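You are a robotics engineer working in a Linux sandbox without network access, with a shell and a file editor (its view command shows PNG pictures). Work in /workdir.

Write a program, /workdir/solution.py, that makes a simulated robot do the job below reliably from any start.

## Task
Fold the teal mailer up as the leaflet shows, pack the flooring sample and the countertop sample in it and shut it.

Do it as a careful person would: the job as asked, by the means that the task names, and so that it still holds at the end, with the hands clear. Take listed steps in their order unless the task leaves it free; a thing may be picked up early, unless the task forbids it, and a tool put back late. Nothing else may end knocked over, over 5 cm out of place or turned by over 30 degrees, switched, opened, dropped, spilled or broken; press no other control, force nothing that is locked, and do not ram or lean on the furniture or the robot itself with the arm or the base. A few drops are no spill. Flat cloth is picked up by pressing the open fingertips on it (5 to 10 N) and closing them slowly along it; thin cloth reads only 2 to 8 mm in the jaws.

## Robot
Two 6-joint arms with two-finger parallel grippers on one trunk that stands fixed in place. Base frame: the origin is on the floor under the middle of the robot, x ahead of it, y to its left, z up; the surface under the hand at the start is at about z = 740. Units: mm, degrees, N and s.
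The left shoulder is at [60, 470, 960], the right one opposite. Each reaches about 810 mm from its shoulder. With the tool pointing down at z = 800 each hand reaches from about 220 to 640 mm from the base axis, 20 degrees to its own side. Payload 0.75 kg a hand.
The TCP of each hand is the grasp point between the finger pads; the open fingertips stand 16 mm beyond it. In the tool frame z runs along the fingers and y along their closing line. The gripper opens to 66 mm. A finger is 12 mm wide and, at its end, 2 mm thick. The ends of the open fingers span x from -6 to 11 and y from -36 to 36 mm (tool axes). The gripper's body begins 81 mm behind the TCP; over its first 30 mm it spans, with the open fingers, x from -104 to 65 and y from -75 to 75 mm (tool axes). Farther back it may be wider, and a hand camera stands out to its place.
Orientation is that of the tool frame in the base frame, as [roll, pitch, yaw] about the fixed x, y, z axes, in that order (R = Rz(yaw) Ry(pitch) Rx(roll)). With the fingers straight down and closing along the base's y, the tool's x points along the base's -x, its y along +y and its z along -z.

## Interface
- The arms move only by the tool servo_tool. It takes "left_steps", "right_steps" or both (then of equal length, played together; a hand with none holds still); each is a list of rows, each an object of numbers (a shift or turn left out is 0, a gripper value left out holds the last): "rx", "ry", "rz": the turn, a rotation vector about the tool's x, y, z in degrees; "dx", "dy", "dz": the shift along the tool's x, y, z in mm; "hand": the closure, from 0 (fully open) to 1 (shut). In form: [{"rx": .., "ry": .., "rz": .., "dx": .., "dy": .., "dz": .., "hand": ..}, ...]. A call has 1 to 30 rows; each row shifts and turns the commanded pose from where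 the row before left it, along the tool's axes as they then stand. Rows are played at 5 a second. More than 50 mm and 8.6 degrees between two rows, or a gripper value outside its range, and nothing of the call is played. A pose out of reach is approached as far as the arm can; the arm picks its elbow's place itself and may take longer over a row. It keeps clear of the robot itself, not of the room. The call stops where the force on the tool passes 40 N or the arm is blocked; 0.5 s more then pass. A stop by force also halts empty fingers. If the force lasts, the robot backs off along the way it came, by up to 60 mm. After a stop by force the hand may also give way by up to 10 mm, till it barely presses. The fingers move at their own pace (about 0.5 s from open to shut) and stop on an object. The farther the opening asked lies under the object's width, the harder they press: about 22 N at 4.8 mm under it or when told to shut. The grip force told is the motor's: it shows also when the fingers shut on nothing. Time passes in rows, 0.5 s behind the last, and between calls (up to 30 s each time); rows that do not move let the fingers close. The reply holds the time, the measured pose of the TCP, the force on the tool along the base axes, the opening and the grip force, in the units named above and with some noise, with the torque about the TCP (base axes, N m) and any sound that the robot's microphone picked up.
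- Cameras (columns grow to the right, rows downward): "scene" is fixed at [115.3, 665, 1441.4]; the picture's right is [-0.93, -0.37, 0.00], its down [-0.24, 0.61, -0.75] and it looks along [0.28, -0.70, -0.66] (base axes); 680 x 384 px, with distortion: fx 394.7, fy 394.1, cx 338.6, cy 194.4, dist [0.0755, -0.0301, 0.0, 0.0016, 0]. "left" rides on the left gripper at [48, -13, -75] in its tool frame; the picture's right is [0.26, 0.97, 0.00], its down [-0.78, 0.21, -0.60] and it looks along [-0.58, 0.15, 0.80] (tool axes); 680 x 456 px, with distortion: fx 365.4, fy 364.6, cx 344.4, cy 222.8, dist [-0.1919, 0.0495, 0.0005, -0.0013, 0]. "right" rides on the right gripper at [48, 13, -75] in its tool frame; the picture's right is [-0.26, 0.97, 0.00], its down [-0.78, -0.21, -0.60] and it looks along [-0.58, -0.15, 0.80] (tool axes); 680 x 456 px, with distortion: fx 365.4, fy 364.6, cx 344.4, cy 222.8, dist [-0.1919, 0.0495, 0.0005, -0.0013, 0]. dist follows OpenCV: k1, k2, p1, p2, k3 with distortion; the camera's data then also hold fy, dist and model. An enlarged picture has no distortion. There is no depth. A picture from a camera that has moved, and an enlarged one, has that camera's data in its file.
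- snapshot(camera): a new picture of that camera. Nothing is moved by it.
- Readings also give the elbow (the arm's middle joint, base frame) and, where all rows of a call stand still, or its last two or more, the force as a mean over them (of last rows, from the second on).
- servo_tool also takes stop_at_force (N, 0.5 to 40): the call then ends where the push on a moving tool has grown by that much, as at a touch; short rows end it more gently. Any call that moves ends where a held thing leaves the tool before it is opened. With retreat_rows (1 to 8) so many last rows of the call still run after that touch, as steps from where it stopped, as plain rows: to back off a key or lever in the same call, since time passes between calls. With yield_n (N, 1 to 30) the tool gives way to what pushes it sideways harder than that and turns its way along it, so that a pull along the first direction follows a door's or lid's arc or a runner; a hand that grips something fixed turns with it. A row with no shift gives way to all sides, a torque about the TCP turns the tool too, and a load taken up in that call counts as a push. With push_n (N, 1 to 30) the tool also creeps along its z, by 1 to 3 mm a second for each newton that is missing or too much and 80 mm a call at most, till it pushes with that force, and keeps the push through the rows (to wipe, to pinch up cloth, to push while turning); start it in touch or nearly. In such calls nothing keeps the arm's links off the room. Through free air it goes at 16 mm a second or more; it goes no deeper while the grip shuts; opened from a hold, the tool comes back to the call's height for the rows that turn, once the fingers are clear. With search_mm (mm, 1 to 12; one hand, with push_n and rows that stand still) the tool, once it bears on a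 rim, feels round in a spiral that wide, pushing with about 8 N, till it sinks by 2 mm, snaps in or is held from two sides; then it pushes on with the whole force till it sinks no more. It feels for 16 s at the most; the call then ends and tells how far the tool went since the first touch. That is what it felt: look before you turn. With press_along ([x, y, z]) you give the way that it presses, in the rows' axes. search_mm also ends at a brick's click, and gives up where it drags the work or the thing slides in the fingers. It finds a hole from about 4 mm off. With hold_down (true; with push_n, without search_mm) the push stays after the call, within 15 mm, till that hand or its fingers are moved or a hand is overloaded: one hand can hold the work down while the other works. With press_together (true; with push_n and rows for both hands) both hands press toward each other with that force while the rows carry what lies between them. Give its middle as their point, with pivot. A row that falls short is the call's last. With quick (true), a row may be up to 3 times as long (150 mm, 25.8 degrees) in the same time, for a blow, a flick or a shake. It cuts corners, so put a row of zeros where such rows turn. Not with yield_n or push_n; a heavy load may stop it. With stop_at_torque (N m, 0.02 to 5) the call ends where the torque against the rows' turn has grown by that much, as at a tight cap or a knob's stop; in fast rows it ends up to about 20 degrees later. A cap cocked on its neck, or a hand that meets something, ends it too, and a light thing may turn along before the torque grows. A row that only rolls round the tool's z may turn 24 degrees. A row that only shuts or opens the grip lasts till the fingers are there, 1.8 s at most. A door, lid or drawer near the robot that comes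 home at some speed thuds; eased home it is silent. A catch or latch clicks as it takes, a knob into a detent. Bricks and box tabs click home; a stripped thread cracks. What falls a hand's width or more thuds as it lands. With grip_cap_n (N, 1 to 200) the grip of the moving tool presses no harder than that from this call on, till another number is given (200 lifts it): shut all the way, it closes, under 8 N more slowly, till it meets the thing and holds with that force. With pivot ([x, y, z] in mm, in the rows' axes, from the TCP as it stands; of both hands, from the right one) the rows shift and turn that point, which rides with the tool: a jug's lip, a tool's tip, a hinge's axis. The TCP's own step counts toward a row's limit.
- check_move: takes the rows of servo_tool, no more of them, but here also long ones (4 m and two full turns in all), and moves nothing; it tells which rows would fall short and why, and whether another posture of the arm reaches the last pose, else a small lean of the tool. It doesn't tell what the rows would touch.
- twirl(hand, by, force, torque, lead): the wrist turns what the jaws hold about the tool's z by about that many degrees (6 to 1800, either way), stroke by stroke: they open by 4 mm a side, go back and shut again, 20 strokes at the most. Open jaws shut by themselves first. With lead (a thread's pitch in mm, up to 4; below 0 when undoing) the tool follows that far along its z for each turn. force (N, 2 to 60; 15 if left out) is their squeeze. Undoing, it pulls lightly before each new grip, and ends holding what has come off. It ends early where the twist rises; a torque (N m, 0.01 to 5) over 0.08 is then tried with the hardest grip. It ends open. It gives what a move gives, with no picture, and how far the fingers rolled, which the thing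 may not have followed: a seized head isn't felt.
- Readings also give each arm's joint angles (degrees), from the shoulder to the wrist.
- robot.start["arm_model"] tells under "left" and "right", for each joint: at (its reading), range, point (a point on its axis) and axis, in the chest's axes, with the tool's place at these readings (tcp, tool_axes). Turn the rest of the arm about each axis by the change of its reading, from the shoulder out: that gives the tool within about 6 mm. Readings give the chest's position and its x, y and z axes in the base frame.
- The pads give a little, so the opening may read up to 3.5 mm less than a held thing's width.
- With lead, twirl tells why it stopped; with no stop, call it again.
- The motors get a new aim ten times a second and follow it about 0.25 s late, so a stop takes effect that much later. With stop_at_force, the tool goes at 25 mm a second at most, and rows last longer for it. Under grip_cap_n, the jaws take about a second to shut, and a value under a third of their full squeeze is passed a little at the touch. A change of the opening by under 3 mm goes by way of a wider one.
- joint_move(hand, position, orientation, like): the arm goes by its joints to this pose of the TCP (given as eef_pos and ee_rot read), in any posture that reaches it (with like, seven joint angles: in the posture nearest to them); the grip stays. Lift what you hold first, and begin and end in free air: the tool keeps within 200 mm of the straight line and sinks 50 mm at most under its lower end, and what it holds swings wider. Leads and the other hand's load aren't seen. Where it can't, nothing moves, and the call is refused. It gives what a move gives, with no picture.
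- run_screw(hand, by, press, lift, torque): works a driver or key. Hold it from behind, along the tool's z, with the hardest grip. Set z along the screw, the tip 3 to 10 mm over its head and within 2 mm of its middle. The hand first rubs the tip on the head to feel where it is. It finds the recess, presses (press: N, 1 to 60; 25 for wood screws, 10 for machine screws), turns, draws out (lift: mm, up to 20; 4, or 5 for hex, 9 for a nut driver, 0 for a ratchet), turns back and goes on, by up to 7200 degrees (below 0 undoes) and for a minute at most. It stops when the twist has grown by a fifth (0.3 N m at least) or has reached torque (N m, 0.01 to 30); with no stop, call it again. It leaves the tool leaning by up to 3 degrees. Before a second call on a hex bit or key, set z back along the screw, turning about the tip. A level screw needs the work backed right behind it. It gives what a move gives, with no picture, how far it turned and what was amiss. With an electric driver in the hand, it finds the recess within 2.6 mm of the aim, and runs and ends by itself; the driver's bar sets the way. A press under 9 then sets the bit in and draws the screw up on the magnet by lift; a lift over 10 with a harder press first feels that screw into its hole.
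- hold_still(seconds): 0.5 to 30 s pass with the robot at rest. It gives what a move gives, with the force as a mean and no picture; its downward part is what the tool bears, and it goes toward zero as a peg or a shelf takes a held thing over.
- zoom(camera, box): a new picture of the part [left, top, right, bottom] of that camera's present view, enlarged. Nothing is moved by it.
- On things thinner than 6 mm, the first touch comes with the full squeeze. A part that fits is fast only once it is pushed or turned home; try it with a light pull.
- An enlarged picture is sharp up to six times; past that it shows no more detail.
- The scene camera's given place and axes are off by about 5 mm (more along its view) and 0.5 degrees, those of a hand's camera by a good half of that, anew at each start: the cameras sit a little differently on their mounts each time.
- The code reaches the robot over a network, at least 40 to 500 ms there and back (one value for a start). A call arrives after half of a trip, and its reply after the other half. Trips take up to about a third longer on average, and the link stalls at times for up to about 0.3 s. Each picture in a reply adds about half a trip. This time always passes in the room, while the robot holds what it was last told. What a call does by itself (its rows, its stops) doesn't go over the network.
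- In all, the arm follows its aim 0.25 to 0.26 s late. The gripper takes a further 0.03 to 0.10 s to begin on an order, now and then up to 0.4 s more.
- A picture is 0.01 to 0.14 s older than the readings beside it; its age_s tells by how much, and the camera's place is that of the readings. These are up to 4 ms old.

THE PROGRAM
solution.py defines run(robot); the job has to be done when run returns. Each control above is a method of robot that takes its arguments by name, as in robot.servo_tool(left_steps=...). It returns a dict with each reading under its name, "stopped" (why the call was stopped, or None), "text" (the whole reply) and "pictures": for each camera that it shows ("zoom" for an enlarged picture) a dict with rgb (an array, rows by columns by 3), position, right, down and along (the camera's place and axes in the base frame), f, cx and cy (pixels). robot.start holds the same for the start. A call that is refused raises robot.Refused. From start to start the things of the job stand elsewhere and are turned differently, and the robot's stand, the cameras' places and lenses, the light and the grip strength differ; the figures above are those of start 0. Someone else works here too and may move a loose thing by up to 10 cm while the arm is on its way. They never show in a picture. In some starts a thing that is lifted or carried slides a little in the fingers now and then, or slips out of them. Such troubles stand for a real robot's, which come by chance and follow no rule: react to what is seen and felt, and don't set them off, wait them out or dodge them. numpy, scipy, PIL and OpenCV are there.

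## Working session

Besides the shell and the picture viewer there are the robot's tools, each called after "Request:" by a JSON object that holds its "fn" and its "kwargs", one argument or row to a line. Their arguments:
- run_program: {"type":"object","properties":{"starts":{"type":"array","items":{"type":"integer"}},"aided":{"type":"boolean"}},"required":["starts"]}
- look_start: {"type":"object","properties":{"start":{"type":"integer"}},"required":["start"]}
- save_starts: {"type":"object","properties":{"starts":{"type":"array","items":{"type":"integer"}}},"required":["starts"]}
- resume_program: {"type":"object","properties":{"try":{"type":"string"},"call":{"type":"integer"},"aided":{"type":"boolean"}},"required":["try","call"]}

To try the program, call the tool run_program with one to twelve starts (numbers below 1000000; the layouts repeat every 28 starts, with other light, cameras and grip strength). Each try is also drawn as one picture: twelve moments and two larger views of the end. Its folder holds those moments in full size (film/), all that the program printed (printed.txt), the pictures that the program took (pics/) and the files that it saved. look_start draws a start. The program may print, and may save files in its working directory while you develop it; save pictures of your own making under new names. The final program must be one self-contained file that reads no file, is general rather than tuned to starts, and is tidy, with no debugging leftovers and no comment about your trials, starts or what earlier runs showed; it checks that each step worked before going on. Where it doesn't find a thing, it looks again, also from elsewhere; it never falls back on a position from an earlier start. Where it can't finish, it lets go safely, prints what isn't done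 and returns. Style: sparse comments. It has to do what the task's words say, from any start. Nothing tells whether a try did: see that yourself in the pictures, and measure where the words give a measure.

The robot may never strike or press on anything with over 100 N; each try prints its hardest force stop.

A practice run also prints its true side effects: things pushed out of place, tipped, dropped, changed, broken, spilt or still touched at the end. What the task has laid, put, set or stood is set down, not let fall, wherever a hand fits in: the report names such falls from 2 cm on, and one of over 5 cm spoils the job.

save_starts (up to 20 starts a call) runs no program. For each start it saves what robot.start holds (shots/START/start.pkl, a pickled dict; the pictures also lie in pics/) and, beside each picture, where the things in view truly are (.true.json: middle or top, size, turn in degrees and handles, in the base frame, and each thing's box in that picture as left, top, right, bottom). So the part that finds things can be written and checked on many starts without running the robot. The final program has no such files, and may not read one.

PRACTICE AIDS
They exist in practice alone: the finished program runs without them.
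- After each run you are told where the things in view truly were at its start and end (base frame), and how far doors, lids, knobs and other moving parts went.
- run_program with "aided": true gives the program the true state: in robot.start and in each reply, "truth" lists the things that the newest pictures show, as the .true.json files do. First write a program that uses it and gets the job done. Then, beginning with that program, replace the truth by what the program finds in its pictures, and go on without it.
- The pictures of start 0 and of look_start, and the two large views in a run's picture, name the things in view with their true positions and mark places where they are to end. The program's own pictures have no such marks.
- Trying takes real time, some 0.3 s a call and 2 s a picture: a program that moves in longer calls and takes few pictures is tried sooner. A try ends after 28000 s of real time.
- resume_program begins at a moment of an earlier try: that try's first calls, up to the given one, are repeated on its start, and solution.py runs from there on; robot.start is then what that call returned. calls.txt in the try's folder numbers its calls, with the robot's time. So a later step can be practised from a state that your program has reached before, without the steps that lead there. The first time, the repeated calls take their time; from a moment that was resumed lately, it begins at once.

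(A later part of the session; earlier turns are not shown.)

```bash
cd /workdir; cat src/b_vision.py src/c_sight.py
```

```text
# ---------------------------------------------------------------- shapes

def mirrored(points):
    return [(-u, v) for u, v in points]


def symmetric(points):
    return points + mirrored(points)[::-1]


def blank():
    """The die-cut: for each panel its parent, a point on its crease, the way out from that, and its outline."""
    panels = {
        'floor': (None, None, None, symmetric([(93.3, -56.6), (93.3, 56.6)])),
        'front': ('floor', (0, -56.6), (0, -1), symmetric([(90, -121.6), (90, -56.6)])),
        'back': ('floor', (0, 56.6), (0, 1), symmetric([(90, 56.6), (90, 121.8)])),
        'lid': ('back', (0, 121.8), (0, 1), symmetric([(81.8, 121.8), (81.8, 231)])),
        'tuck': ('lid', (0, 231), (0, 1), symmetric([(77, 231), (77, 270), (70.3, 283), (56, 290)])),
    }
    for side in NAME:
        for name, parent, crease, outline in (
            ('front ear', 'front', 90, [(90, -119), (114.5, -118.8), (140.2, -103.5), (140.2, -61), (90, -61)]),
            ('back ear', 'back', 90, [(90, 61), (140.2, 61), (140.2, 103.5), (114.5, 118.5), (90, 118.5)]),
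            ('outer', 'floor', 93.3, [(93.3, -58), (158.3, -58), (158.3, 58), (93.3, 58)]),
            ('rim', ('outer', side), 158.3, [(158.3, -53.8), (165, -53.8), (165, 53.8), (158.3, 53.8)]),
            ('inner', ('rim', side), 165, [(165, -53.8), (226, -51.2), (226, 51.2), (165, 53.8)]),
            ('wing', 'lid', 81.8, [(81.8, 125), (100, 129), (122.5, 149.5), (136.5, 169), (136.5, 204), (81.8, 225)]),
        ):
            panels[name, side] = parent, (side * crease, 0), (side, 0), outline if side > 0 else mirrored(outline)[::-1]
    return panels


def placed(axes, point):
    return np.r_[np.c_[axes, point], [[0, 0, 0, 1]]]


class Shape:
    """Flat faces with points along their edges. A state begins with x, y, z, two tilts and the yaw."""

    def __init__(self, outlines, half_thickness):
        self.outlines = [np.c_[outline, np.zeros(len(outline)), np.ones(len(outline))] for outline in outlines]
        self.half = half_thickness
        points = []
        for face, outline in enumerate(self.outlines):
            for a, b in zip(outline, np.roll(outline, -1, 0)):
                count = int(np.linalg.norm(b - a) / 6)
                points += [(face, a + (b - a) * (k + .5) / count, [*unit(b - a)]) for k in range(count)]
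        self.face, self.points, self.tangents = map(np.array, zip(*points))

    @staticmethod
    def base(state):
        return placed(turn((0, 0, state[5])) @ turn((*state[3:5], 0)), state[:3])

    def edges(self, state, eye):
        """The edge points on the side that faces the eye, their tangents and the faces' normals toward the eye."""
        frames = self.frames(state)[self.face, :3]
        points = np.einsum('nij,nj->ni', frames, self.points)
        facing = np.sign(((eye - points) * frames[..., 2]).sum(1))[:, None]
        tangents = np.einsum('nij,nj->ni', frames, self.tangents) * facing
        return points + frames[..., 2] * facing * self.half, tangents

    def covers(self, state, eye, points):
        """Whether the rays from the eye through the points meet the shape."""
        covered = np.zeros(points.shape[:-1], bool)
        for face, outline in zip(self.frames(state), self.outlines):
            origin, rays = (eye - face[:3, 3]) @ face[:3, :3], (points - eye) @ face[:3, :3]
            reach = (np.sign(origin[2]) * self.half - origin[2]) / (rays[..., 2] + 1e-9)
            sides = np.roll(outline, -1, 0) - outline
            inward = np.c_[-sides[:, 1], sides[:, 0]]
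            spots = origin[:2] + rays[..., :2] * reach[..., None]
            covered |= (reach > 0) & (spots @ inward.T >= (outline[:, :2] * inward).sum(1)).all(-1)
        return covered

    def silhouette(self, state, eye):
        """The edge points on the outline as seen from the eye: their numbers, places and outward directions."""
        points, tangents = self.edges(state, eye)
        outward = np.cross(tangents, eye - points)
        outward /= np.linalg.norm(outward, axis=1)[:, None]
        covered = self.covers(state, eye, points[:, None] + outward[:, None] * np.array([2, 3.5, 6, -3])[:, None])
        index = np.nonzero(~covered[:, :3].any(1) & covered[:, 3])[0]
        return index, points[index], outward[index]


class Mailer(Shape):
    """The state goes on with the angle of each crease."""
    colour, blur, edge = 'teal', 1.6, .35

    def __init__(self):
        self.panels = blank()
        self.index = {name: 5 + k for k, name in enumerate(self.panels) if k}
        super().__init__([panel[3] for panel in self.panels.values()], 1.5)

    def frames(self, state):
        frames = {'floor': self.base(state) @ placed(np.eye(3), 1.5 * UP)}
        for name, (parent, crease, out, _) in list(self.panels.items())[1:]:
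            fold = turn(np.array([out[1], -out[0], 0]) * state[self.index[name]])
            crease = np.array([*crease, 0])
            frames[name] = frames[parent] @ placed(fold, crease - fold @ crease)
        return np.array(list(frames.values()))


class Block(Shape):
    """A sample, known by the ends of its top face; its label may cover the edge between them."""
    colour, blur, edge = 'warm', 3, .18

    def __init__(self, name, length, width, height):
        self.name, self.length, self.width, self.height = name, length, width, height
        super().__init__([symmetric([(length / 2, -width / 2), (length / 2, width / 2)])], 0)
        ends = np.abs(self.points[:, 0]) > 22
        self.face, self.points, self.tangents = self.face[ends], self.points[ends], self.tangents[ends]

    def frames(self, state):
        return (self.base(state) @ placed(np.eye(3), self.height * UP))[None]


class Solid(Shape):
    """A sample seen aslant, with its end and side faces."""
    colour, blur, edge = 'warm', 2, .35

    def __init__(self, block):
        x, y, z = block.length / 2, block.width / 2, block.height / 2
        self.places = np.array([placed(np.eye(3), 2 * z * UP), *(placed(turn((0, 90, 0)), (k * x, 0, z)) for k in (1, -1)),
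                                *(placed(turn((90, 0, 0)), (0, k * y, z)) for k in (1, -1))])
        super().__init__([symmetric([(a, -b), (a, b)]) for a, b in ((x, y), (z, y), (z, y), (x, z), (x, z))], 0)

    def frames(self, state):
        return self.base(state) @ self.places


MAILER = Mailer()
SAMPLES = {RIGHT: Block('flooring sample', 100, 48, 16), LEFT: Block('countertop sample', 85, 52, 17)}


# ---------------------------------------------------------------- pictures

class View:
    """A picture with its camera's pose, its colour maps and a mask of what the robot leaves clear."""

    def __init__(self, picture, arms, side, calibration):
        self.side = side
        u, _, vt = np.linalg.svd(np.c_[picture['right'], picture['down'], picture['along']])
        self.read_pose = placed(u @ vt, picture['position'])
        self.q = arms[side].q.copy() if side else None
        self.focal = np.array([picture['f'], picture.get('fy', picture['f'])])
        self.centre = np.array([picture['cx'], picture['cy']])
        self.dist = picture.get('dist', np.zeros(5))
        self.pose = self.corrected(calibration)
        red, green, blue = cv2.GaussianBlur(picture['rgb'].astype(np.float32), (0, 0), .8).transpose(2, 0, 1)
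        self.maps = {'teal': np.clip((np.log((green + 6) / (red + 6)) - .22) / .36, 0, 1),
                     'warm': 8 * np.log((np.maximum(red, green) + 80) / (blue + 80))}
        self.clear = np.ones(red.shape, np.float32)
        spheres = np.r_[arms[LEFT].spheres(), arms[RIGHT].spheres()]
        pixels, scale = self.project(spheres[:, :3])
        for pixel, radius, k in zip(pixels, spheres[:, 3], scale):
            if 0 < k < self.focal[0] / (radius + 20):
                cv2.circle(self.clear, tuple(np.round(pixel).astype(int)), int(1.1 * k * radius + 2), 0, -1)

    def corrected(self, calibration):
        """The camera's true pose, given the errors of its mount and then those of its arm's joints."""
        mount = placed(turn(calibration[3:6]), calibration[:3])
        if not self.side:
            return self.read_pose @ mount
        read, true = (placed(*forward(self.side, q)[::-1]) for q in (self.q, self.q + calibration[6:12]))
        true[:3, 3] += base_shift(self.side, calibration[6:12], calibration[12:])
        return true @ np.linalg.inv(read) @ self.read_pose @ mount

    @property
    def eye(self):
        return self.pose[:3, 3]

    def project(self, points, pose=None):
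        """The pixels of points, and the pixels per mm there (0 for points far outside the view)."""
        pose = self.pose if pose is None else pose
        local = (points - pose[:3, 3]) @ pose[:3, :3]
        depth = np.maximum(local[..., 2], 1)
        x, y = np.clip(local[..., 0] / depth, -1.7, 1.7), np.clip(local[..., 1] / depth, -1.7, 1.7)
        k1, k2, p1, p2, _ = self.dist
        r2 = x * x + y * y
        gain = 1 + k1 * r2 + k2 * r2 * r2
        x, y = x * gain + 2 * p1 * x * y + p2 * (r2 + 2 * x * x), y * gain + p1 * (r2 + 2 * y * y) + 2 * p2 * x * y
        return np.stack([x, y], -1) * self.focal + self.centre, self.focal[0] / depth * (r2 < 2.8) * (depth > 1)

    @staticmethod
    def sample(image, pixels):
        pixels = pixels.astype(np.float32)
        return cv2.remap(image, pixels[..., 0], pixels[..., 1], cv2.INTER_LINEAR)

    def contrast(self, colour, inside, outside):
        """How much more of the colour there is at the inner points than at the outer ones, where both are clear."""
        pixels = self.project(inside)[0], self.project(outside)[0]
        clear = (self.sample(self.clear, pixels[0]) * self.sample(self.clear, pixels[1])) > .99
        rise = (PLATE_TOP - outside[..., 2]) / (self.eye[2] - outside[..., 2])
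        clear &= (rise < 0) | (outside[..., 0] + rise * (self.eye[0] - outside[..., 0]) > PLATE_EDGE)
        return (self.sample(self.maps[colour], pixels[0]) - self.sample(self.maps[colour], pixels[1])) * clear, clear

    def overlap(self, shape, state):
        """The area of the shape's picture that has its colour, less the area that has not, in square mm."""
        pixels, scale = self.project(shape.edges(state, self.eye)[0])
        mask = np.zeros(self.clear.shape, np.uint8)
        for face in range(len(shape.outlines)):
            cv2.fillPoly(mask, [np.round(8 * pixels[shape.face == face]).astype(np.int32)], 1, shift=3)
        return (mask * self.clear * (2 * self.maps[shape.colour] - 1)).sum() / max(scale.mean(), .3) ** 2

    def match(self, shape, state, radius):
        """Looks across the outline for the colour's edge, up to radius away."""
        index, points, outward = shape.silhouette(state, self.eye)
        if not len(index):
            return Match(self, index, np.zeros((0, 2)), np.zeros((0, 2)), 0)
        offsets = np.linspace(-radius, radius, 33)
        width = np.maximum(radius / 6, shape.blur / np.maximum(self.project(points)[1], .1))[:, None, None]
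        line = points[:, None] + outward[:, None] * offsets[:, None]
        contrast, clear = self.contrast(shape.colour, line - outward[:, None] * width, line + outward[:, None] * width)
        best = (contrast * (1 - .4 * (offsets / radius) ** 2)).argmax(1)
        rows = np.arange(len(index))
        seen = clear[:, 8:25].all(1)
        found = seen & (contrast[rows, best] > shape.edge) & (best % 32 > 0)
        points, outward = line[rows, best][found], outward[found]
        pixels = self.project(points)[0]
        along = self.project(points + shape.edges(state, self.eye)[1][index[found]])[0] - pixels
        normals = along[:, ::-1] * [1, -1]
        normals /= ((self.project(points + outward)[0] - pixels) * normals).sum(1)[:, None]
        return Match(self, index[found], pixels, normals, seen.sum())


class Match(namedtuple('Match', 'view index pixels normals tried')):
    """Edge points of a shape found in a view."""

    def misses(self, shape, state, pose=None):
        points = shape.edges(state, self.view.eye)[0][self.index]
        return ((self.view.project(points, pose)[0] - self.pixels) * self.normals).sum(1)


def solve(misses, start, prior, spread, scale, rounds=2):
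    """Robust least squares with a Gaussian prior."""
    x, free = start.copy(), np.nonzero(spread)[0]
    for _ in range(rounds):
        miss = misses(x)
        slopes = np.array([misses(x + .02 * np.eye(len(x))[k]) - miss for k in free]).T / .02
        weights = .15 / (scale ** 2 + miss ** 2)
        information = slopes.T * weights @ slopes + np.diag(spread[free] ** -2.0)
        x[free] -= np.linalg.solve(information, slopes.T @ (weights * miss) + (x - prior)[free] / spread[free] ** 2)
    return x


Fit = namedtuple('Fit', 'state hits share matches')


def track(shape, views, prior, spread, radii=(14, 9, 6, 4, 3)):
    """Fits the shape's outline to the colour edges near it."""
    state = prior
    for radius in radii:
        matches = [view.match(shape, state, radius) for view in views]
        state = solve(lambda x: np.concatenate([m.misses(shape, x) for m in matches]), state, prior, spread, max(1, radius / 3))
    hits = sum((np.abs(m.misses(shape, state)) < 2.5).sum() for m in matches)
    return Fit(state, hits, hits / max(1, sum(m.tried for m in matches)), matches)


def search(shape, views, state, shifts, turns, margin):
    """The state, among those shifted and turned on the table, whose outline has the colour inside and not outside."""
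    best = -np.inf, state
    for angle in turns:
        turned = state + np.eye(len(state))[5] * angle
        scores = np.zeros(len(shifts))
        for view in views:
            _, points, outward = shape.silhouette(turned, view.eye)
            keep = slice(None, None, 1 + len(points) // 90)
            points, outward = points[keep] + shifts[:, None], outward[keep] * margin
            contrast, clear = view.contrast(shape.colour, points - outward, points + outward)
            scores += (np.minimum(contrast, 1) - .3 * clear).mean(1)
        if scores.max() > best[0]:
            best = scores.max(), turned + np.r_[shifts[scores.argmax()], np.zeros(len(state) - 3)]
    return best[1]


def grid(reach_x, reach_y, step):
    x, y = np.meshgrid(np.arange(-reach_x, reach_x + 1, step), np.arange(-reach_y, reach_y + 1, step))
    return np.c_[x.ravel(), y.ravel(), np.zeros(x.size)]


# ---------------------------------------------------------------- keeping track of things

SCENE = 0
AHEAD = np.array([1.0, 0, 0])
# How far off a camera's mount (mm, degrees), an arm's joints (degrees) and its tool (mm) may be.
ERRORS = {SCENE: np.array([5, 5, 9, .5, .5, .5]),
          **dict.fromkeys(NAME, np.array([3, 3, 3, .35, .35, .35, 1.5, 1.5, 1.5, 3, 3, 3, 3, 5, 2]))}
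# Poses that calibrate a hand: its place, the way it leans, by how much, and the side of its camera.
# Directions are (ahead, outward, up).
TOUR = (((-50, 70, 60), (0, 1), 0, (0, 1)), ((10, 60, 160), (0, 1), 15, (-1, 0)),
        ((50, 130, 60), (0, 1), 0, (-1, 0)), ((70, 80, 90), (-1, 0), 25, (-1, 0)),
        ((60, 170, 80), (.5, 1), 45, (-1, 0)), ((70, 90, 140), (.3, 1), 60, (-1, 0)),
        ((40, 90, 140), (0, 1), 20, (-1, 0)), ((0, 30, 110), (0, 1), 28, (-.2, -1)),
        ((20, 100, 130), (0, 1), 10, (1, 1)), ((150, 80, 130), (0, 1), 25, (1, 0)))


def outward(side):
    return np.array([0.0, -side, 0])


def sided(side, ahead, out, up=0):
    return ahead * AHEAD + out * outward(side) + up * UP


def leaning(toward, degrees, camera):
    """Fingers down, the hand leaning over toward one direction, its camera on the side of another."""
    c, s = cs(degrees)
    return frame(-c * UP - s * unit(toward), np.asarray(camera, float))


def bent(state, angles):
    state = state.copy()
    for crease, angle in angles.items():
        state[MAILER.index[crease]] = angle
    return state


def anywhere(crease, expected, low, high):
    """Guesses for the angle of a crease, the expected one first."""
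    return [{crease: angle} for angle in (expected, *range(low, high + 1, 10))]


class Sight:
    """The cameras' calibration and the mailer's state as last seen."""

    def __init__(self, robot):
        self.robot, self.arms = robot, Arms(robot)
        self.calibration = {camera: np.zeros(len(spread)) for camera, spread in ERRORS.items()}
        self.state = np.r_[320, -20, TABLE, 0, 0, -90, np.zeros(len(MAILER.index))]
        self.scene = self.view(SCENE)

    def angle(self, crease):
        return self.state[MAILER.index[crease]]

    def view(self, camera):
        name = NAME.get(camera, 'scene')
        return View(self.robot.snapshot(camera=name)['pictures'][name], self.arms, camera, self.calibration[camera])

    def zoomed(self, shape, state):
        """The scene camera's view, enlarged around a thing."""
        pixels = self.scene.project(shape.edges(state, self.scene.eye)[0])[0]
        size = np.array(self.scene.clear.shape[::-1])
        low = np.clip(pixels.min(0) - 16, 0, size - 70)
        box = [int(k) for k in (*low, *np.clip(pixels.max(0) + 16, low + 60, size - 1))]
        picture = self.robot.zoom(camera='scene', box=box)['pictures']['zoom']
        return View(picture, self.arms, SCENE, self.calibration[SCENE])

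    def rest(self, *sides, out=260, ahead=320):
        """Takes hands to the sides, from where their cameras see the mailer."""
        for side in sides:
            self.arms[side].tip = TIP
        self.arms.together({side: [(sided(side, ahead, out, TABLE + 170), leaning(AHEAD, 0, outward(side)), OPENING, FREE)]
                            for side in sides}, swing=7, rest=1)

    def stand_back(self, *sides):
        """Takes hands to where their cameras see the mailer with its lid up."""
        for side in sides:
            self.arms[side].tip = TIP
        self.arms.together({side: [(sided(side, self.state[0] + 10, 335, TABLE + 220), leaning(outward(side), 24, outward(side)),
                                    OPENING, FREE)] for side in sides}, swing=7, rest=1)

    def outline(self, view):
        """The flat blank's outline in the view of a camera that is not yet calibrated."""
        state = search(MAILER, [view], self.state, grid(48, 48, 6), range(-12, 13, 3), 8)
        loose = abs(view.side)
        return track(MAILER, [view], state, np.r_[20, 20, 8 * loose, 3 * loose, 3 * loose, 8, np.zeros(len(state) - 6)])

    def find_blank(self):
        for out, ahead in ((260, 320), (180, 420), (340, 280)):
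            self.rest(LEFT, RIGHT, out=out, ahead=ahead)
            views = [self.view(camera) for camera in ERRORS]
            self.state[[0, 1, 5]] = 320, -20, -90
            self.state = search(MAILER, views, self.state, grid(156, 228, 12), range(-66, 67, 6), 12)
            if sum(fit.hits > 60 and fit.share > .7 for fit in map(self.outline, views)) > 1:
                return
        raise Failed('the mailer was not found')

    def tour(self):
        """Views of the blank from many postures of both arms, or None if it was moved meanwhile."""
        middle = np.r_[np.clip(self.state[:2], (290, -50), (340, 50)), TABLE]
        views = [self.zoomed(MAILER, self.state), self.view(LEFT), self.view(RIGHT)]
        for side in NAME:
            for place, toward, degrees, camera in TOUR:
                axes = leaning(sided(side, *toward), degrees, sided(side, *camera))
                self.arms.go(side, (middle + sided(side, *place), axes), swing=7, rest=2)
                views.append(self.view(side))
            self.rest(side)
        views.append(self.zoomed(MAILER, self.state))
        first, last = self.outline(views[0]), self.outline(views[-1])
        return views if np.abs(first.state - last.state).max() < 5 else None

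    def adjust(self, matches, scales):
        """Finds the cameras' and arms' errors, with the blank's place, that explain all the outlines seen."""
        cuts = np.cumsum([6, *map(len, ERRORS.values())])[:-1]

        def misses(x):
            place, *errors = np.split(x, cuts)
            state, errors = np.r_[place, self.state[6:]], dict(zip(ERRORS, errors))
            return np.concatenate([m.misses(MAILER, state, m.view.corrected(errors[m.view.side])) for m in matches])

        spread = np.concatenate([(30, 30, 0, 0, 0, 10), *ERRORS.values()])
        x = np.concatenate([self.state[:6], *self.calibration.values()])
        prior = x * (np.arange(len(x)) < 6)
        for scale in scales:
            x = solve(misses, x, prior, spread, scale, 1)
        self.state[:6], *errors = np.split(x, cuts)
        self.calibration = dict(zip(ERRORS, errors))
        return np.median(np.abs(misses(x)))

    def calibrate(self):
        for _ in range(3):
            self.find_blank()
            views = self.tour()
            if views is None:
                continue
            self.adjust([fit.matches[0] for fit in map(self.outline, views) if fit.share > .7], (30, 10, 3, 1.5))
            for view in (*views, self.scene):
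                view.pose = view.corrected(self.calibration[view.side])
            if self.adjust([view.match(MAILER, self.state, 4) for view in views], (1, 1)) < 1.2:
                break
        else:
            raise Failed('the cameras could not be calibrated on the mailer')
        for side in NAME:
            arm, errors = self.arms[side], self.calibration[side]
            arm.offsets, arm.shift = errors[6:12], base_shift(side, errors[6:12], errors[12:])

    def fit(self, views, state, guesses):
        """Picks the best of each list of guesses at creases, then fits the mailer's outline."""
        spread = np.r_[8, 8, .7, 1.2, 1.2, 3, np.where(state[6:] == 90, 0, 4)]
        for _ in range(2 if guesses else 1):
            for options in guesses:
                states = [bent(state, option) for option in options]
                scores = np.array([sum(view.overlap(MAILER, s) for view in views) for s in states])
                scores[0] += 150
                state = states[scores.argmax()]
                spread = bent(spread, dict.fromkeys(options[0], 10))
            state[2:5] = TABLE, 0, 0
            fit = track(MAILER, views, state, spread)
            state = fit.state
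        return fit

    def look(self, *guesses):
        """Brings the mailer's state up to date; tells how far it lay from where it was thought to be."""
        for reach in (120, 240):
            views = [self.zoomed(MAILER, self.state) if reach < 200 else self.view(SCENE), self.view(LEFT), self.view(RIGHT)]
            fit = self.fit(views, self.state.copy(), guesses)
            if fit.share < .75:
                moved = search(MAILER, views, fit.state, grid(reach, reach, 8), range(-35, 36, 5), 9)
                fit = max(fit, self.fit(views, moved, guesses), key=lambda f: f.hits)
            if fit.hits * (fit.share - .45) > 6:
                shift, self.state = np.linalg.norm((fit.state - self.state)[[0, 1, 5]] * (1, 1, 2)), fit.state
                return shift
        raise Failed('the mailer was lost from sight')

    def fit_sample(self, shape, view, state, part):
        """The sample's state if the view shows that part of its outline near the given one, else None."""
        fit = track(shape, [view], state, np.array([10, 10, 1, 0, 0, 12]), (12, 9, 6, 4, 3))
        return fit.state if fit.share > .6 and fit.hits > part * len(shape.points) else None

    def peer(self, hand, point, height, gap=OPENING):
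        """A view down on a point of the table, between the fingers."""
        reach = (point + sided(hand, -50, -28) - shoulder(hand))[:2]
        x, y = shoulder(hand)[:2] + reach * min(1, 460 / np.linalg.norm(reach))
        self.arms.go(hand, ((np.clip(x, 225, 485), y, TABLE + height), leaning(AHEAD, 25, -AHEAD), gap), swing=7, rest=4)
        return self.view(hand)

    def find_sample(self, shape, side):
        """Looks for a sample on the table, on its own side first; gives its state."""
        for hand in (side, -side):
            middle, shifts = sided(hand, 390, 270, TABLE), grid(200, 248, 8)
            for ahead, out in ((400, 350), (480, 280), (330, 250), (380, 440)):
                views = [self.peer(hand, sided(hand, ahead, out), 240, gap) for gap in (0, OPENING)] + [self.view(SCENE)]
                guess = search(shape, views, np.r_[middle, 0, 0, 0], shifts, range(0, 180, 15), 6)
                view = self.peer(hand, guess[:3], 185)
                state = self.fit_sample(shape, view, search(shape, [view], guess, grid(40, 40, 4), range(0, 180, 10), 5), .85)
                if state is not None:
                    return state
                shifts = shifts[np.linalg.norm(middle + shifts - guess[:3], axis=1) > 25]
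            self.rest(hand)
        raise Failed(f'the {shape.name} was not found')
```

```bash
cd /workdir; sed -n 1,470p src/d_job.py
```

```text
# ---------------------------------------------------------------- the job

HALF_DEPTH, WALL, LID = 56.6, 65.2, 109.2
# Where the mailer is put (x, y, yaw) so that the hands can get at a part of it.
FOR_BACK, FOR_EARS, FOR_FRONT, FOR_LID = (305, 0, -90), (316, 0, -90), (333, 15, -56), (340, 0, -90)
FOR_SIDE = {RIGHT: (313, 25, -75), LEFT: (305, -15, -105)}
# The blank sweeps the table this far to either side.
WORK_WIDTH = 275
# Nearer to the robot's plate than this, a hand on the table has to lean away from it.
NEAR = PLATE_EDGE + 90


def crease_force(length, angle, radius):
    """About what it takes to bend a crease of that length, at that distance from it."""
    return .074 * length * (min(angle, 12) + .38 * max(0, angle - 12)) / radius


class Flap:
    """A flap that lies on the table, and the open hand that works on it with one finger."""

    def __init__(self, job, crease, lean, camera):
        self.job, self.lean, self.camera = job, lean, camera
        if crease == 'front':
            self.side, self.hinge, self.length, self.width = RIGHT, (55, -HALF_DEPTH), 65, 180
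            self.ways = (0, -1), (1, 0)
        else:
            self.side = crease[1]
            u, v, self.length, self.width = {'back ear': (90, 82, 50.2, 60), 'inner': (165, 0, 61, 107)}[crease[0]]
            self.hinge, self.ways = (self.side * u, v), ((self.side, 0), (0, -1))
        corner = TIP[0] + 5 * camera * np.sign(lean)
        self.outer_tip = np.array([corner, np.sign(self.axes(0)[:, 1] @ self.out) * OPENING / 2, TIP[2]])

    @property
    def out(self):
        return self.job.way(*self.ways[0])

    def at(self, out, z):
        return self.job.at(*self.hinge, z) + out * self.out

    def axes(self, tilt):
        toward = self.job.way(*self.ways[1])
        return rot(np.cross(UP, self.out), tilt) @ leaning(toward, self.lean, self.camera * toward)


class Job(Sight):

    def __init__(self, robot):
        super().__init__(robot)
        self.samples = {}

    # ------------------------------------------------------------ the mailer's frame

    @property
    def u(self):
        return np.array([*cs(self.state[5]), 0])

    @property
    def v(self):
        return np.cross(UP, self.u)

    def way(self, u, v):
        return u * self.u + v * self.v

    def at(self, u, v, z):
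        return np.r_[self.state[:2], TABLE + z] + self.way(u, v)

    def across(self, side, lean, tilt=0):
        """A hand that closes along v and leans to its side."""
        return rot(self.u, tilt) @ leaning(side * self.u, lean, -side * self.u)

    def along(self, lean, tilt=0):
        """A hand that closes along u and leans toward the front."""
        return rot(self.v, tilt) @ leaning(-self.v, lean, -self.v)

    def lies_at(self, place, within):
        return np.linalg.norm((self.state[[0, 1, 5]] - place) * (1, 1, 2)) < within

    def way_to(self, place, point, least=2):
        """The points that one on the mailer passes, and the turns so far, as the mailer slides to a place."""
        shift, spin = np.r_[place[:2] - self.state[:2], 0], place[2] - self.state[5]
        middle, count = self.at(0, 0, 0), int(least + abs(spin) / 8)
        return [(middle + shift * t + rot(UP, spin * t) @ (point - middle), rot(UP, spin * t))
                for t in np.arange(1, count + 1) / count]

    # ------------------------------------------------------------ trying and checking

    def until(self, what, action, done=None, tries=4):
        """Repeats an action till it is seen to be done or, if it checks itself, till it runs through."""
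        for _ in range(tries):
            try:
                action()
                if not done:
                    return
            except Failed:
                self.withdraw(LEFT, RIGHT)
                self.look()
            if done and done():
                return
        raise Failed(f'could not {what}')

    def withdraw(self, *sides):
        for side in sides:
            arm = self.arms[side]
            with suppress(Failed):
                if arm.point[2] < TABLE + 150 or arm.gap < 10:
                    self.arms.release(side, min(OPENING, arm.gap + 25), 50)
                    self.arms.lift(side, height=max(130, arm.goal[2] - TABLE))
        self.rest(*sides)

    def still_there(self):
        """A last look before a hand closes in."""
        if self.look() > 25:
            raise Failed('the mailer was moved')

    def stands(self, crease, low, high):
        """Looks whether a crease's angle is in the range."""
        self.look(anywhere(crease, (low + high) / 2, 0, 110))
        return low <= self.angle(crease) <= high

    # ------------------------------------------------------------ moving and holding the mailer

    def press_on(self, spots, axes, force):
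        """Puts shut fingers on the blank."""
        for side in spots:
            self.arms[side].tip = TIP
        self.arms.together({side: [(self.at(*spot, 90), axes[side], 0, FREE)] for side, spot in spots.items()}, swing=7, rest=1)
        self.still_there()
        self.arms.together({side: [(self.at(*spot, 8),)] for side, spot in spots.items()})
        self.arms.land(spots, force)

    def hold_floor(self, side, spot, axes, force):
        self.press_on({side: spot}, {side: axes}, force)
        self.arms.calm(side)

    def drag(self, place):
        """Slides the flat blank on the table with a finger on each side flap."""
        def awkward(side, spot):
            points = [self.at(*spot, 0), self.way_to(place, self.at(*spot, 0))[-1][0]]
            reach = max(np.linalg.norm((p + 55 * outward(side) - shoulder(side))[:2]) for p in points)
            return max(0, reach - 510) / 30 + max(0, 290 - min(p[0] for p in points)) / 20 + abs(spot[0]) / 300

        def pushing(side):
            start = self.arms[side].point
            points = [p for p, _ in self.way_to(place, start)]
            end = points[-1] + .12 * (points[-1] - start)
            force = 5 * (end - start) / max(10, np.linalg.norm(end - start)) - 12 * UP
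            return [(p, None, None, force) for p in (*points, end)]

        spots = {side: min(((side * u, v) for u in (125, 195) for v in (40, 0, -35)), key=lambda s: awkward(side, s))
                 for side in NAME}
        self.press_on(spots, {side: leaning(sided(side, 2 * (self.at(*spot, 0)[0] < NEAR), 1), 15, -AHEAD)
                              for side, spot in spots.items()}, 10)
        self.arms.together({side: pushing(side) for side in NAME}, step=10)
        self.state[[0, 1, 5]] = place
        self.arms.lift(LEFT, RIGHT)

    def shove(self, place):
        """Slides the folded mailer between two fingertips on its side walls."""
        def way(point, normal, force):
            return point, leaning(normal + AHEAD * np.clip((400 - point[0]) / 100, 0, 1), 32, -AHEAD), 0, -force * normal

        def at(side, out, z=35, force=0):
            return way(self.at(side * (95 + out), 0, z), side * self.u, force)

        for side in NAME:
            self.arms[side].tip = TIP
        self.arms.together({side: [at(side, 45, 120)] for side in NAME}, swing=7, rest=1)
        self.still_there()
        self.arms.together({side: [at(side, 20), at(side, 10), at(side, 0, force=10)] for side in NAME}, step=10, rest=2)
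        self.arms.together({side: [way(p, spin @ self.u * side, 10) for p, spin in self.way_to(place, at(side, 0)[0], 14)]
                            for side in NAME}, rest=2)
        self.state[[0, 1, 5]] = place
        self.arms.together({side: [at(side, 4), at(side, 20), at(side, 45, 120)] for side in NAME}, step=15)

    def bring(self, place, within=14):
        """Slides the mailer to a place, by a wall or an ear if one stands."""
        def slide():
            ears = [side for side in (LEFT, RIGHT) if self.angle(('back ear', side)) > 80]
            if self.angle('back') > 70 and self.angle('lid') > 6:
                self.shove(place)
            elif ears:
                if self.angle('back') > 70:
                    self.hold_front(ears[0], 10, 20)
                else:
                    self.hold_upright(ears[0], 85, 85)
                self.carry(ears[0], place)
                self.arms.release(ears[0], 30, 90)
            else:
                self.drag(place)
            self.rest(LEFT, RIGHT)
            self.look()

        if not self.lies_at(place, within):
            self.until('slide the mailer', slide, lambda: self.lies_at(place, within), 6)

    def hold_front(self, side, u, lean=28):
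        """Holds the mailer down by its front wall; that is set just short of upright, for the rims to pass inside it."""
        self.arms[side].tip = TIP
        axes = self.across(side, lean, 1.3)
        spot = lambda: self.at(side * u, -HALF_DEPTH - 1, 51)
        self.arms.go(side, (spot() + 60 * UP - 30 * axes[:, 2], axes, 42, FREE), swing=7, rest=1)
        self.still_there()
        axes = self.across(side, lean, 1.3)
        self.arms.go(side, (spot() - 35 * axes[:, 2], axes), (spot(),))
        self.arms.settle(side, 1)
        self.arms.pinch(side)
        self.arms.press(side, 16)

    def hold_upright(self, side, u, v):
        """Pinches a side wall or a back ear."""
        self.arms[side].tip = TIP
        self.arms.go(side, (self.at(side * u, v, 95), self.along(8, -side * 2), 30, FREE), swing=7, rest=1)
        self.still_there()
        self.arms.go(side, (self.at(side * u, v, 75), self.along(8, -side * 2)), (self.at(side * u, v, 28),), step=15)
        self.arms.settle(side, 2)
        self.arms.pinch(side)

    def carry(self, side, place):
        """Slides the mailer with the hand that holds it."""
        arm = self.arms[side]
        self.arms.go(side, *[(p + UP, spin @ arm.axes, None, FREE) for p, spin in self.way_to(place, arm.goal)], step=8, swing=3)
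        self.arms.settle(side)
        self.state[[0, 1, 5]] = place

    # ------------------------------------------------------------ flaps that lie flat

    def pry(self, crease, lean, camera, cap, top=30, rate=2.5):
        """Clamps a flap between one finger at its edge and one behind its crease, and rocks it up."""
        flap = Flap(self, crease, lean, camera)
        side, arms = flap.side, self.arms
        arm = arms[side]
        arm.tip = outer = flap.outer_tip
        inner = outer * (1, -1, 1)
        arms.go(side, (flap.at(flap.length + 9, 70), flap.axes(6), OPENING, FREE), swing=7, rest=1)
        self.still_there()
        arms.go(side, (flap.at(flap.length + 9, 5), flap.axes(6)))
        arms.land([side], 12)
        arm.shift = arm.shift - (arm.point[2] - TABLE) * UP
        edge = arm.point

        # The inner finger's height on the card tells how the hand is really tilted.
        arm.tip, pivot = inner, edge + flap.axes(2.6) @ (inner - outer)
        arms.go(side, (pivot, flap.axes(2.6), None, -12 * UP), (pivot, flap.axes(-1.5)))
        skew = np.degrees((arm.point[2] - TABLE - 2.6) / 67)

        # The outer finger nudges the blank, so that it is right at the edge.
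        arm.tip = outer
        arms.go(side, (edge + 2 * UP, flap.axes(6 + skew), None, FREE))
        arms.skim(side, flap.at(flap.length - 4, 0))
        arms.land([side], 12, 1.5)
        edge = arm.point
        if edge[2] > TABLE + 1.8:
            raise Failed('the finger got on top of the flap')
        self.state[:2] += flap.out[:2] * ((edge - flap.at(flap.length, 0)) @ flap.out)
        arm.tip, pivot = inner, edge + flap.axes(2.6 + skew) @ (inner - outer)
        load = -20.5 * UP - 3.5 * flap.out
        arms.go(side, (pivot, flap.axes(2.6 + skew), None, -12 * UP), (pivot, flap.axes(2 + skew), None, -20.5 * UP))
        arms.go(side, *[(pivot - k * flap.out, None, OPENING - 2 * k, load) for k in range(4)], (pivot - 3 * flap.out, None, 0),
                rest=2, grip_cap_n=cap)
        arm.tip = inner * (1, (arm.gap + 2) / OPENING, 1)
        pivot = arm.stay()
        arms.go(side, (pivot, flap.axes(-10), None, load), swing=2.5)
        arms.go(side, (pivot, flap.axes(-top), None, load), swing=rate, rest=10)
        if arm.gap < 30:
            raise Failed('the flap slipped off the finger')
        arms.go(side, (pivot, None, OPENING, -3 * UP), (pivot, None, None, FREE), (pivot + 15 * UP,), (pivot + 80 * UP, flap.axes(0)))
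        arms.grip(side, OPENING, 0)
        self.state = bent(self.state, {crease: .3 * top})

    def fold(self, crease, lean, camera, tilt, end, step, dwell):
        """Gets a finger under a pried flap and folds it far over, as the card springs back."""
        flap = Flap(self, crease, lean, camera)
        side, length = flap.side, flap.length
        self.arms[side].tip = flap.outer_tip
        radius = length - 12
        force = lambda t: crease_force(flap.width, t, radius)
        arc = lambda t, r=radius: flap.at(r * cs(t)[0], 2 + r * cs(t)[1])
        push = lambda t: force(t) * (UP * cs(t)[0] - flap.out * cs(t)[1])
        over = lambda *span: [(arc(t), None, None, push(t)) for t in np.linspace(*span)]
        rising = [(flap.at(length * cs(t)[0] - 2 - cs(tilt)[1] * min(12, t), max(2, length * cs(t)[1] - 12 * cs(tilt)[0])),
                   None, None, -flap.out * max(7, force(t))) for t in range(4, 76 - tilt, 7)]
        start = self.angle(crease)
        if start < 35:
            self.arms.go(side, (flap.at(length + 8, 80), flap.axes(tilt), OPENING, FREE), (flap.at(length + 8, 5),))
            self.arms.skim(side, flap.at(length - 1, 0))
            self.arms.go(side, *rising, *over(85 - tilt, 120, 6), step=step)
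        else:
            beside = length * cs(start)[0] + 18
            self.arms.go(side, (flap.at(beside, 100), flap.axes(tilt), OPENING, FREE), (flap.at(beside, radius * cs(start)[1]),))
            self.arms.go(side, *over(start, 120, 6), step=step)
        # The blank turns a little about the finger that holds it.
        self.state = bent(self.state, {crease: 120})
        self.look()
        self.arms.go(side, *over(125, end, 6), step=step)
        self.arms.wait(dwell)
        self.arms.go(side, *[(arc(t), None, None, push(t) * max(0, t - 110) / 70) for t in np.arange(end - 16, 79, -15)],
                     (arc(75, length + 8), None, None, FREE), (arc(80, length + 45),), step=20)

    def fold_back_ear(self, side):
        ear = 'back ear', side

        def action():
            self.bring(FOR_BACK, 24)
            if self.angle(ear) < 20:
                self.pry(ear, 15, 1, 8)
            self.hold_floor(-side, (-side * 50, 10), leaning(outward(-side), 30, -AHEAD), 20)
            self.fold(ear, 0, 1, 8, 168, 10, 7)
            self.arms.lift(-side)
            self.rest(LEFT, RIGHT)

        self.until(f'fold the {NAME[side]} back ear', action, lambda: self.stands(ear, 85, 115), 5)

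    def fold_front(self):
        end = 146

        def action():
            nonlocal end
            self.bring(FOR_FRONT)
            if self.angle('front') < 20:
                self.pry('front', 0, -1, 12, 19, .6)
            self.hold_floor(LEFT, (-48, 24), leaning(self.way(-1, .4), 26, -self.v), 22)
            self.fold('front', 10, -1, 12, end, 2.5, 10)
            end = min(end + 5, 160)
            self.arms.lift(LEFT)
            self.rest(LEFT, RIGHT)

        self.until('fold the front wall', action, lambda: self.stands('front', 86, 100), 10)

    def sweep_front_ear(self, side):
        """Sweeps the ear round to the wall's inside and pinches its crease."""
        self.arms[side].tip = TIP
        axes, radius = self.across(side, 15, 2), 36

        def at(t, gap=None, up=0):
            u, v = radius * np.array(cs(t))
            gap = max(0, v + 10) if gap is None else gap
            return (self.at(side * (90 + u), v - 59 - gap / 2, np.interp(t, (20, 70), (48, 40)) + up),
                    rot(self.u, np.interp(t, (-10, 50), (-17, 0))) @ axes, gap)

        def push(t):
            return crease_force(60, max(0, t), radius) * self.way(-side * cs(t)[1], cs(t)[0]) * (t < 125)

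        self.arms.go(side, (*at(-52, 0, 55), FREE), at(-52), swing=7)
        self.arms.go(side, *[(*at(t), push(t)) for t in (*range(-38, 106, 13), 120, 130, 140)], step=12)
        self.arms.go(side, at(150, 20), at(162, 10), (at(180, 0)[0] + 1.5 * self.v, axes, 0), rest=25)
        if self.arms[side].gap > 4:
            self.state = bent(self.state, {('front ear', side): 100})
        self.arms.go(side, at(160, 18), *map(at, (140, 120, 100, 85)), at(85, None, 60), step=15)

    def fold_front_ear(self, side):
        def action():
            self.bring(FOR_EARS)
            self.hold_front(-side, 42)
            self.sweep_front_ear(side)
            self.arms.release(-side, 40)
            self.rest(LEFT, RIGHT)
            self.look()

        self.until(f'fold the {NAME[side]} front ear', action, lambda: self.angle(('front ear', side)) > 80)

    def pry_side(self, side):
        def action():
            self.bring(FOR_EARS, 24)
            self.pry(('inner', side), 0, 1, 9)
            self.rest(side)
            self.look()

        self.until(f'lift the {NAME[side]} side flap', action, tries=5)

    # ------------------------------------------------------------ back and side walls

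    def haul_back_wall(self):
        """Pinches the left back ear and swings the wall up by it till the ear meets the floor; keeps hold."""
        arm, start = self.arms[LEFT], max(0, self.angle('back'))
        arm.tip = TIP
        ear = lambda t: self.at(-87, HALF_DEPTH + 39 * (cs(t)[0] - cs(t)[1]), 1.5 + 39 * (cs(t)[0] + cs(t)[1]))
        axes = lambda t: self.along(min(t, 88) - 46)
        self.arms.go(LEFT, (ear(start) + 70 * UP, axes(max(35, start)), 30, FREE), (ear(start) + 25 * UP,), (ear(start), axes(start)))
        self.arms.settle(LEFT)
        self.arms.pinch(LEFT)
        off = arm.point - ear(start)
        self.arms.go(LEFT, *[(ear(t) + off, axes(t), 0, -UP * np.interp(t, (40, 80), (2, 10))) for t in np.linspace(start, 95, 13)[1:]],
                     step=2.5, swing=2)
        self.arms.calm(LEFT)

    def raise_back_wall(self):
        def action():
            self.hold_front(RIGHT, 40)
            self.carry(RIGHT, FOR_SIDE[RIGHT])
            self.arms.press(RIGHT, 16)
            self.look()
            self.haul_back_wall()
            self.arms.release(RIGHT, 40, 90)
            self.arms.press(LEFT, 21)
            if not self.stands('back', 84, 100):
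                self.withdraw(LEFT, RIGHT)
                self.stands('back', 20, 60)
                raise Failed('the back wall is not upright')

        self.until('raise the back wall', action)

    def ease_back_wall(self, degrees):
        """Lets the held wall lean out a little, as the side wall's rim must pass inside it."""
        arm, hinge, spin = self.arms[LEFT], self.at(0, HALF_DEPTH, 1.5), rot(self.u, -degrees)
        self.arms.go(LEFT, (hinge + spin @ (arm.stay() - hinge), spin @ arm.axes, None, -7 * UP), step=1.5)
        self.arms.settle(LEFT)
        self.arms.calm(LEFT)
        self.state[MAILER.index['back']] -= degrees

    def lean_lid_back(self):
        """Bends the lid back, so that its wings are out of the side flaps' way."""
        self.arms[RIGHT].tip = TIP
        at = lambda t, u, r, off=0: self.at(u, HALF_DEPTH - r * cs(t)[1] - off * cs(t)[0], 66.7 + r * cs(t)[0] - off * cs(t)[1])
        place = self.state[[0, 1, 5]]
        for _ in range(3):
            self.arms.go(RIGHT, (at(15, 65, 145), self.along(22, 30), 0, FREE), (at(8, -5, 145),), swing=7)
            self.arms.go(RIGHT, *[(at(t, -5, 150, 6),) for t in np.linspace(0, -60, 8)], step=7, rest=20)
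            self.arms.go(RIGHT, *[(at(t, -5, 145, 6),) for t in np.linspace(-60, -15, 4)], (at(0, 95, 150),), step=15)
            self.stand_back(RIGHT)
            self.look(anywhere('lid', -32, -60, 10))
            if not self.lies_at(place, 20):
                self.hold_front(RIGHT, 40)
                self.carry(RIGHT, place)
                self.arms.release(RIGHT, 40, 90)
                self.rest(RIGHT)
                self.look()
            if self.angle('lid') < -22:
                return
        raise Failed('could not bend the lid back')

    def lift_side(self, side):
        """Gets a finger under the side flap and creases the outer wall upright."""
        self.arms[side].tip = TIP + (0, np.sign(self.along(0)[:, 1] @ self.u) * side * OPENING / 2, 0)

        def at(u, z, tilt=45, inward=0):
            return self.at(side * u, -8, z), self.along(0, side * tilt), OPENING, -inward * side * self.u

        def arc(t):
            radius = np.interp(t, (0, 45), (122, 106))
            return at(95 + radius * cs(t)[0], 4 + radius * cs(t)[1], 45, 2 * cs(t)[1])

        self.arms.go(side, at(240, 110, 30), at(240, 25), at(238, 8), swing=7)
        self.arms.skim(side, self.at(side * 219, -8, 0), 3.5)
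        self.arms.go(side, *map(arc, (8, 16, 24, 32, 42, 52, 62, 72, 82, 92)), step=6)
        self.arms.wait(4)
        self.arms.go(side, arc(70), arc(50), at(200, 75), at(235, 90, 40), step=12)

    def roll_side(self, side):
        """Rolls the inner wall over the ears and down, and works its tabs into their slots."""
        arms, arm = self.arms, self.arms[side]
        arm.tip = TIP

        def at(u, z, tilt, gap, inward=0, down=0):
            """A waypoint that has the inner fingertip at (u, z)."""
            c, s = gap / 2 * np.array(cs(tilt))
            return self.at(side * (u + c), -8, z - s), self.along(8, side * tilt), gap, -inward * side * self.u - down * UP

        arms.go(side, at(215, 115, 45, OPENING), at(205, 66, 45, OPENING), swing=7)
        arms.go(side, *[at(u, z, 45, OPENING, 2 * (u < 100)) for u, z in ((175, 70), (150, 84), (128, 87), (88, 86), (72, 89))], step=6)
        arms.settle(side, 2)
        # The finger must drag away from the creases, or only the inner one bends.
        arms.go(side, at(59, 80, 38, 47, 3, 2), at(54, 66, 27, 46, 2, 3), at(56, 52, 18, 41, 1, 3), at(62, 39, 10, 33, 0, 3),
                step=3, swing=2.5)
        # The rim's crease has to take a set, or it holds the tabs up.
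        arms.wait(18)
        arms.go(side, at(64, 26, 0, 30, 2, 2), at(64, 10, 0, 30), step=5)
        arms.settle(side, 2)
        for _ in range(3):
```

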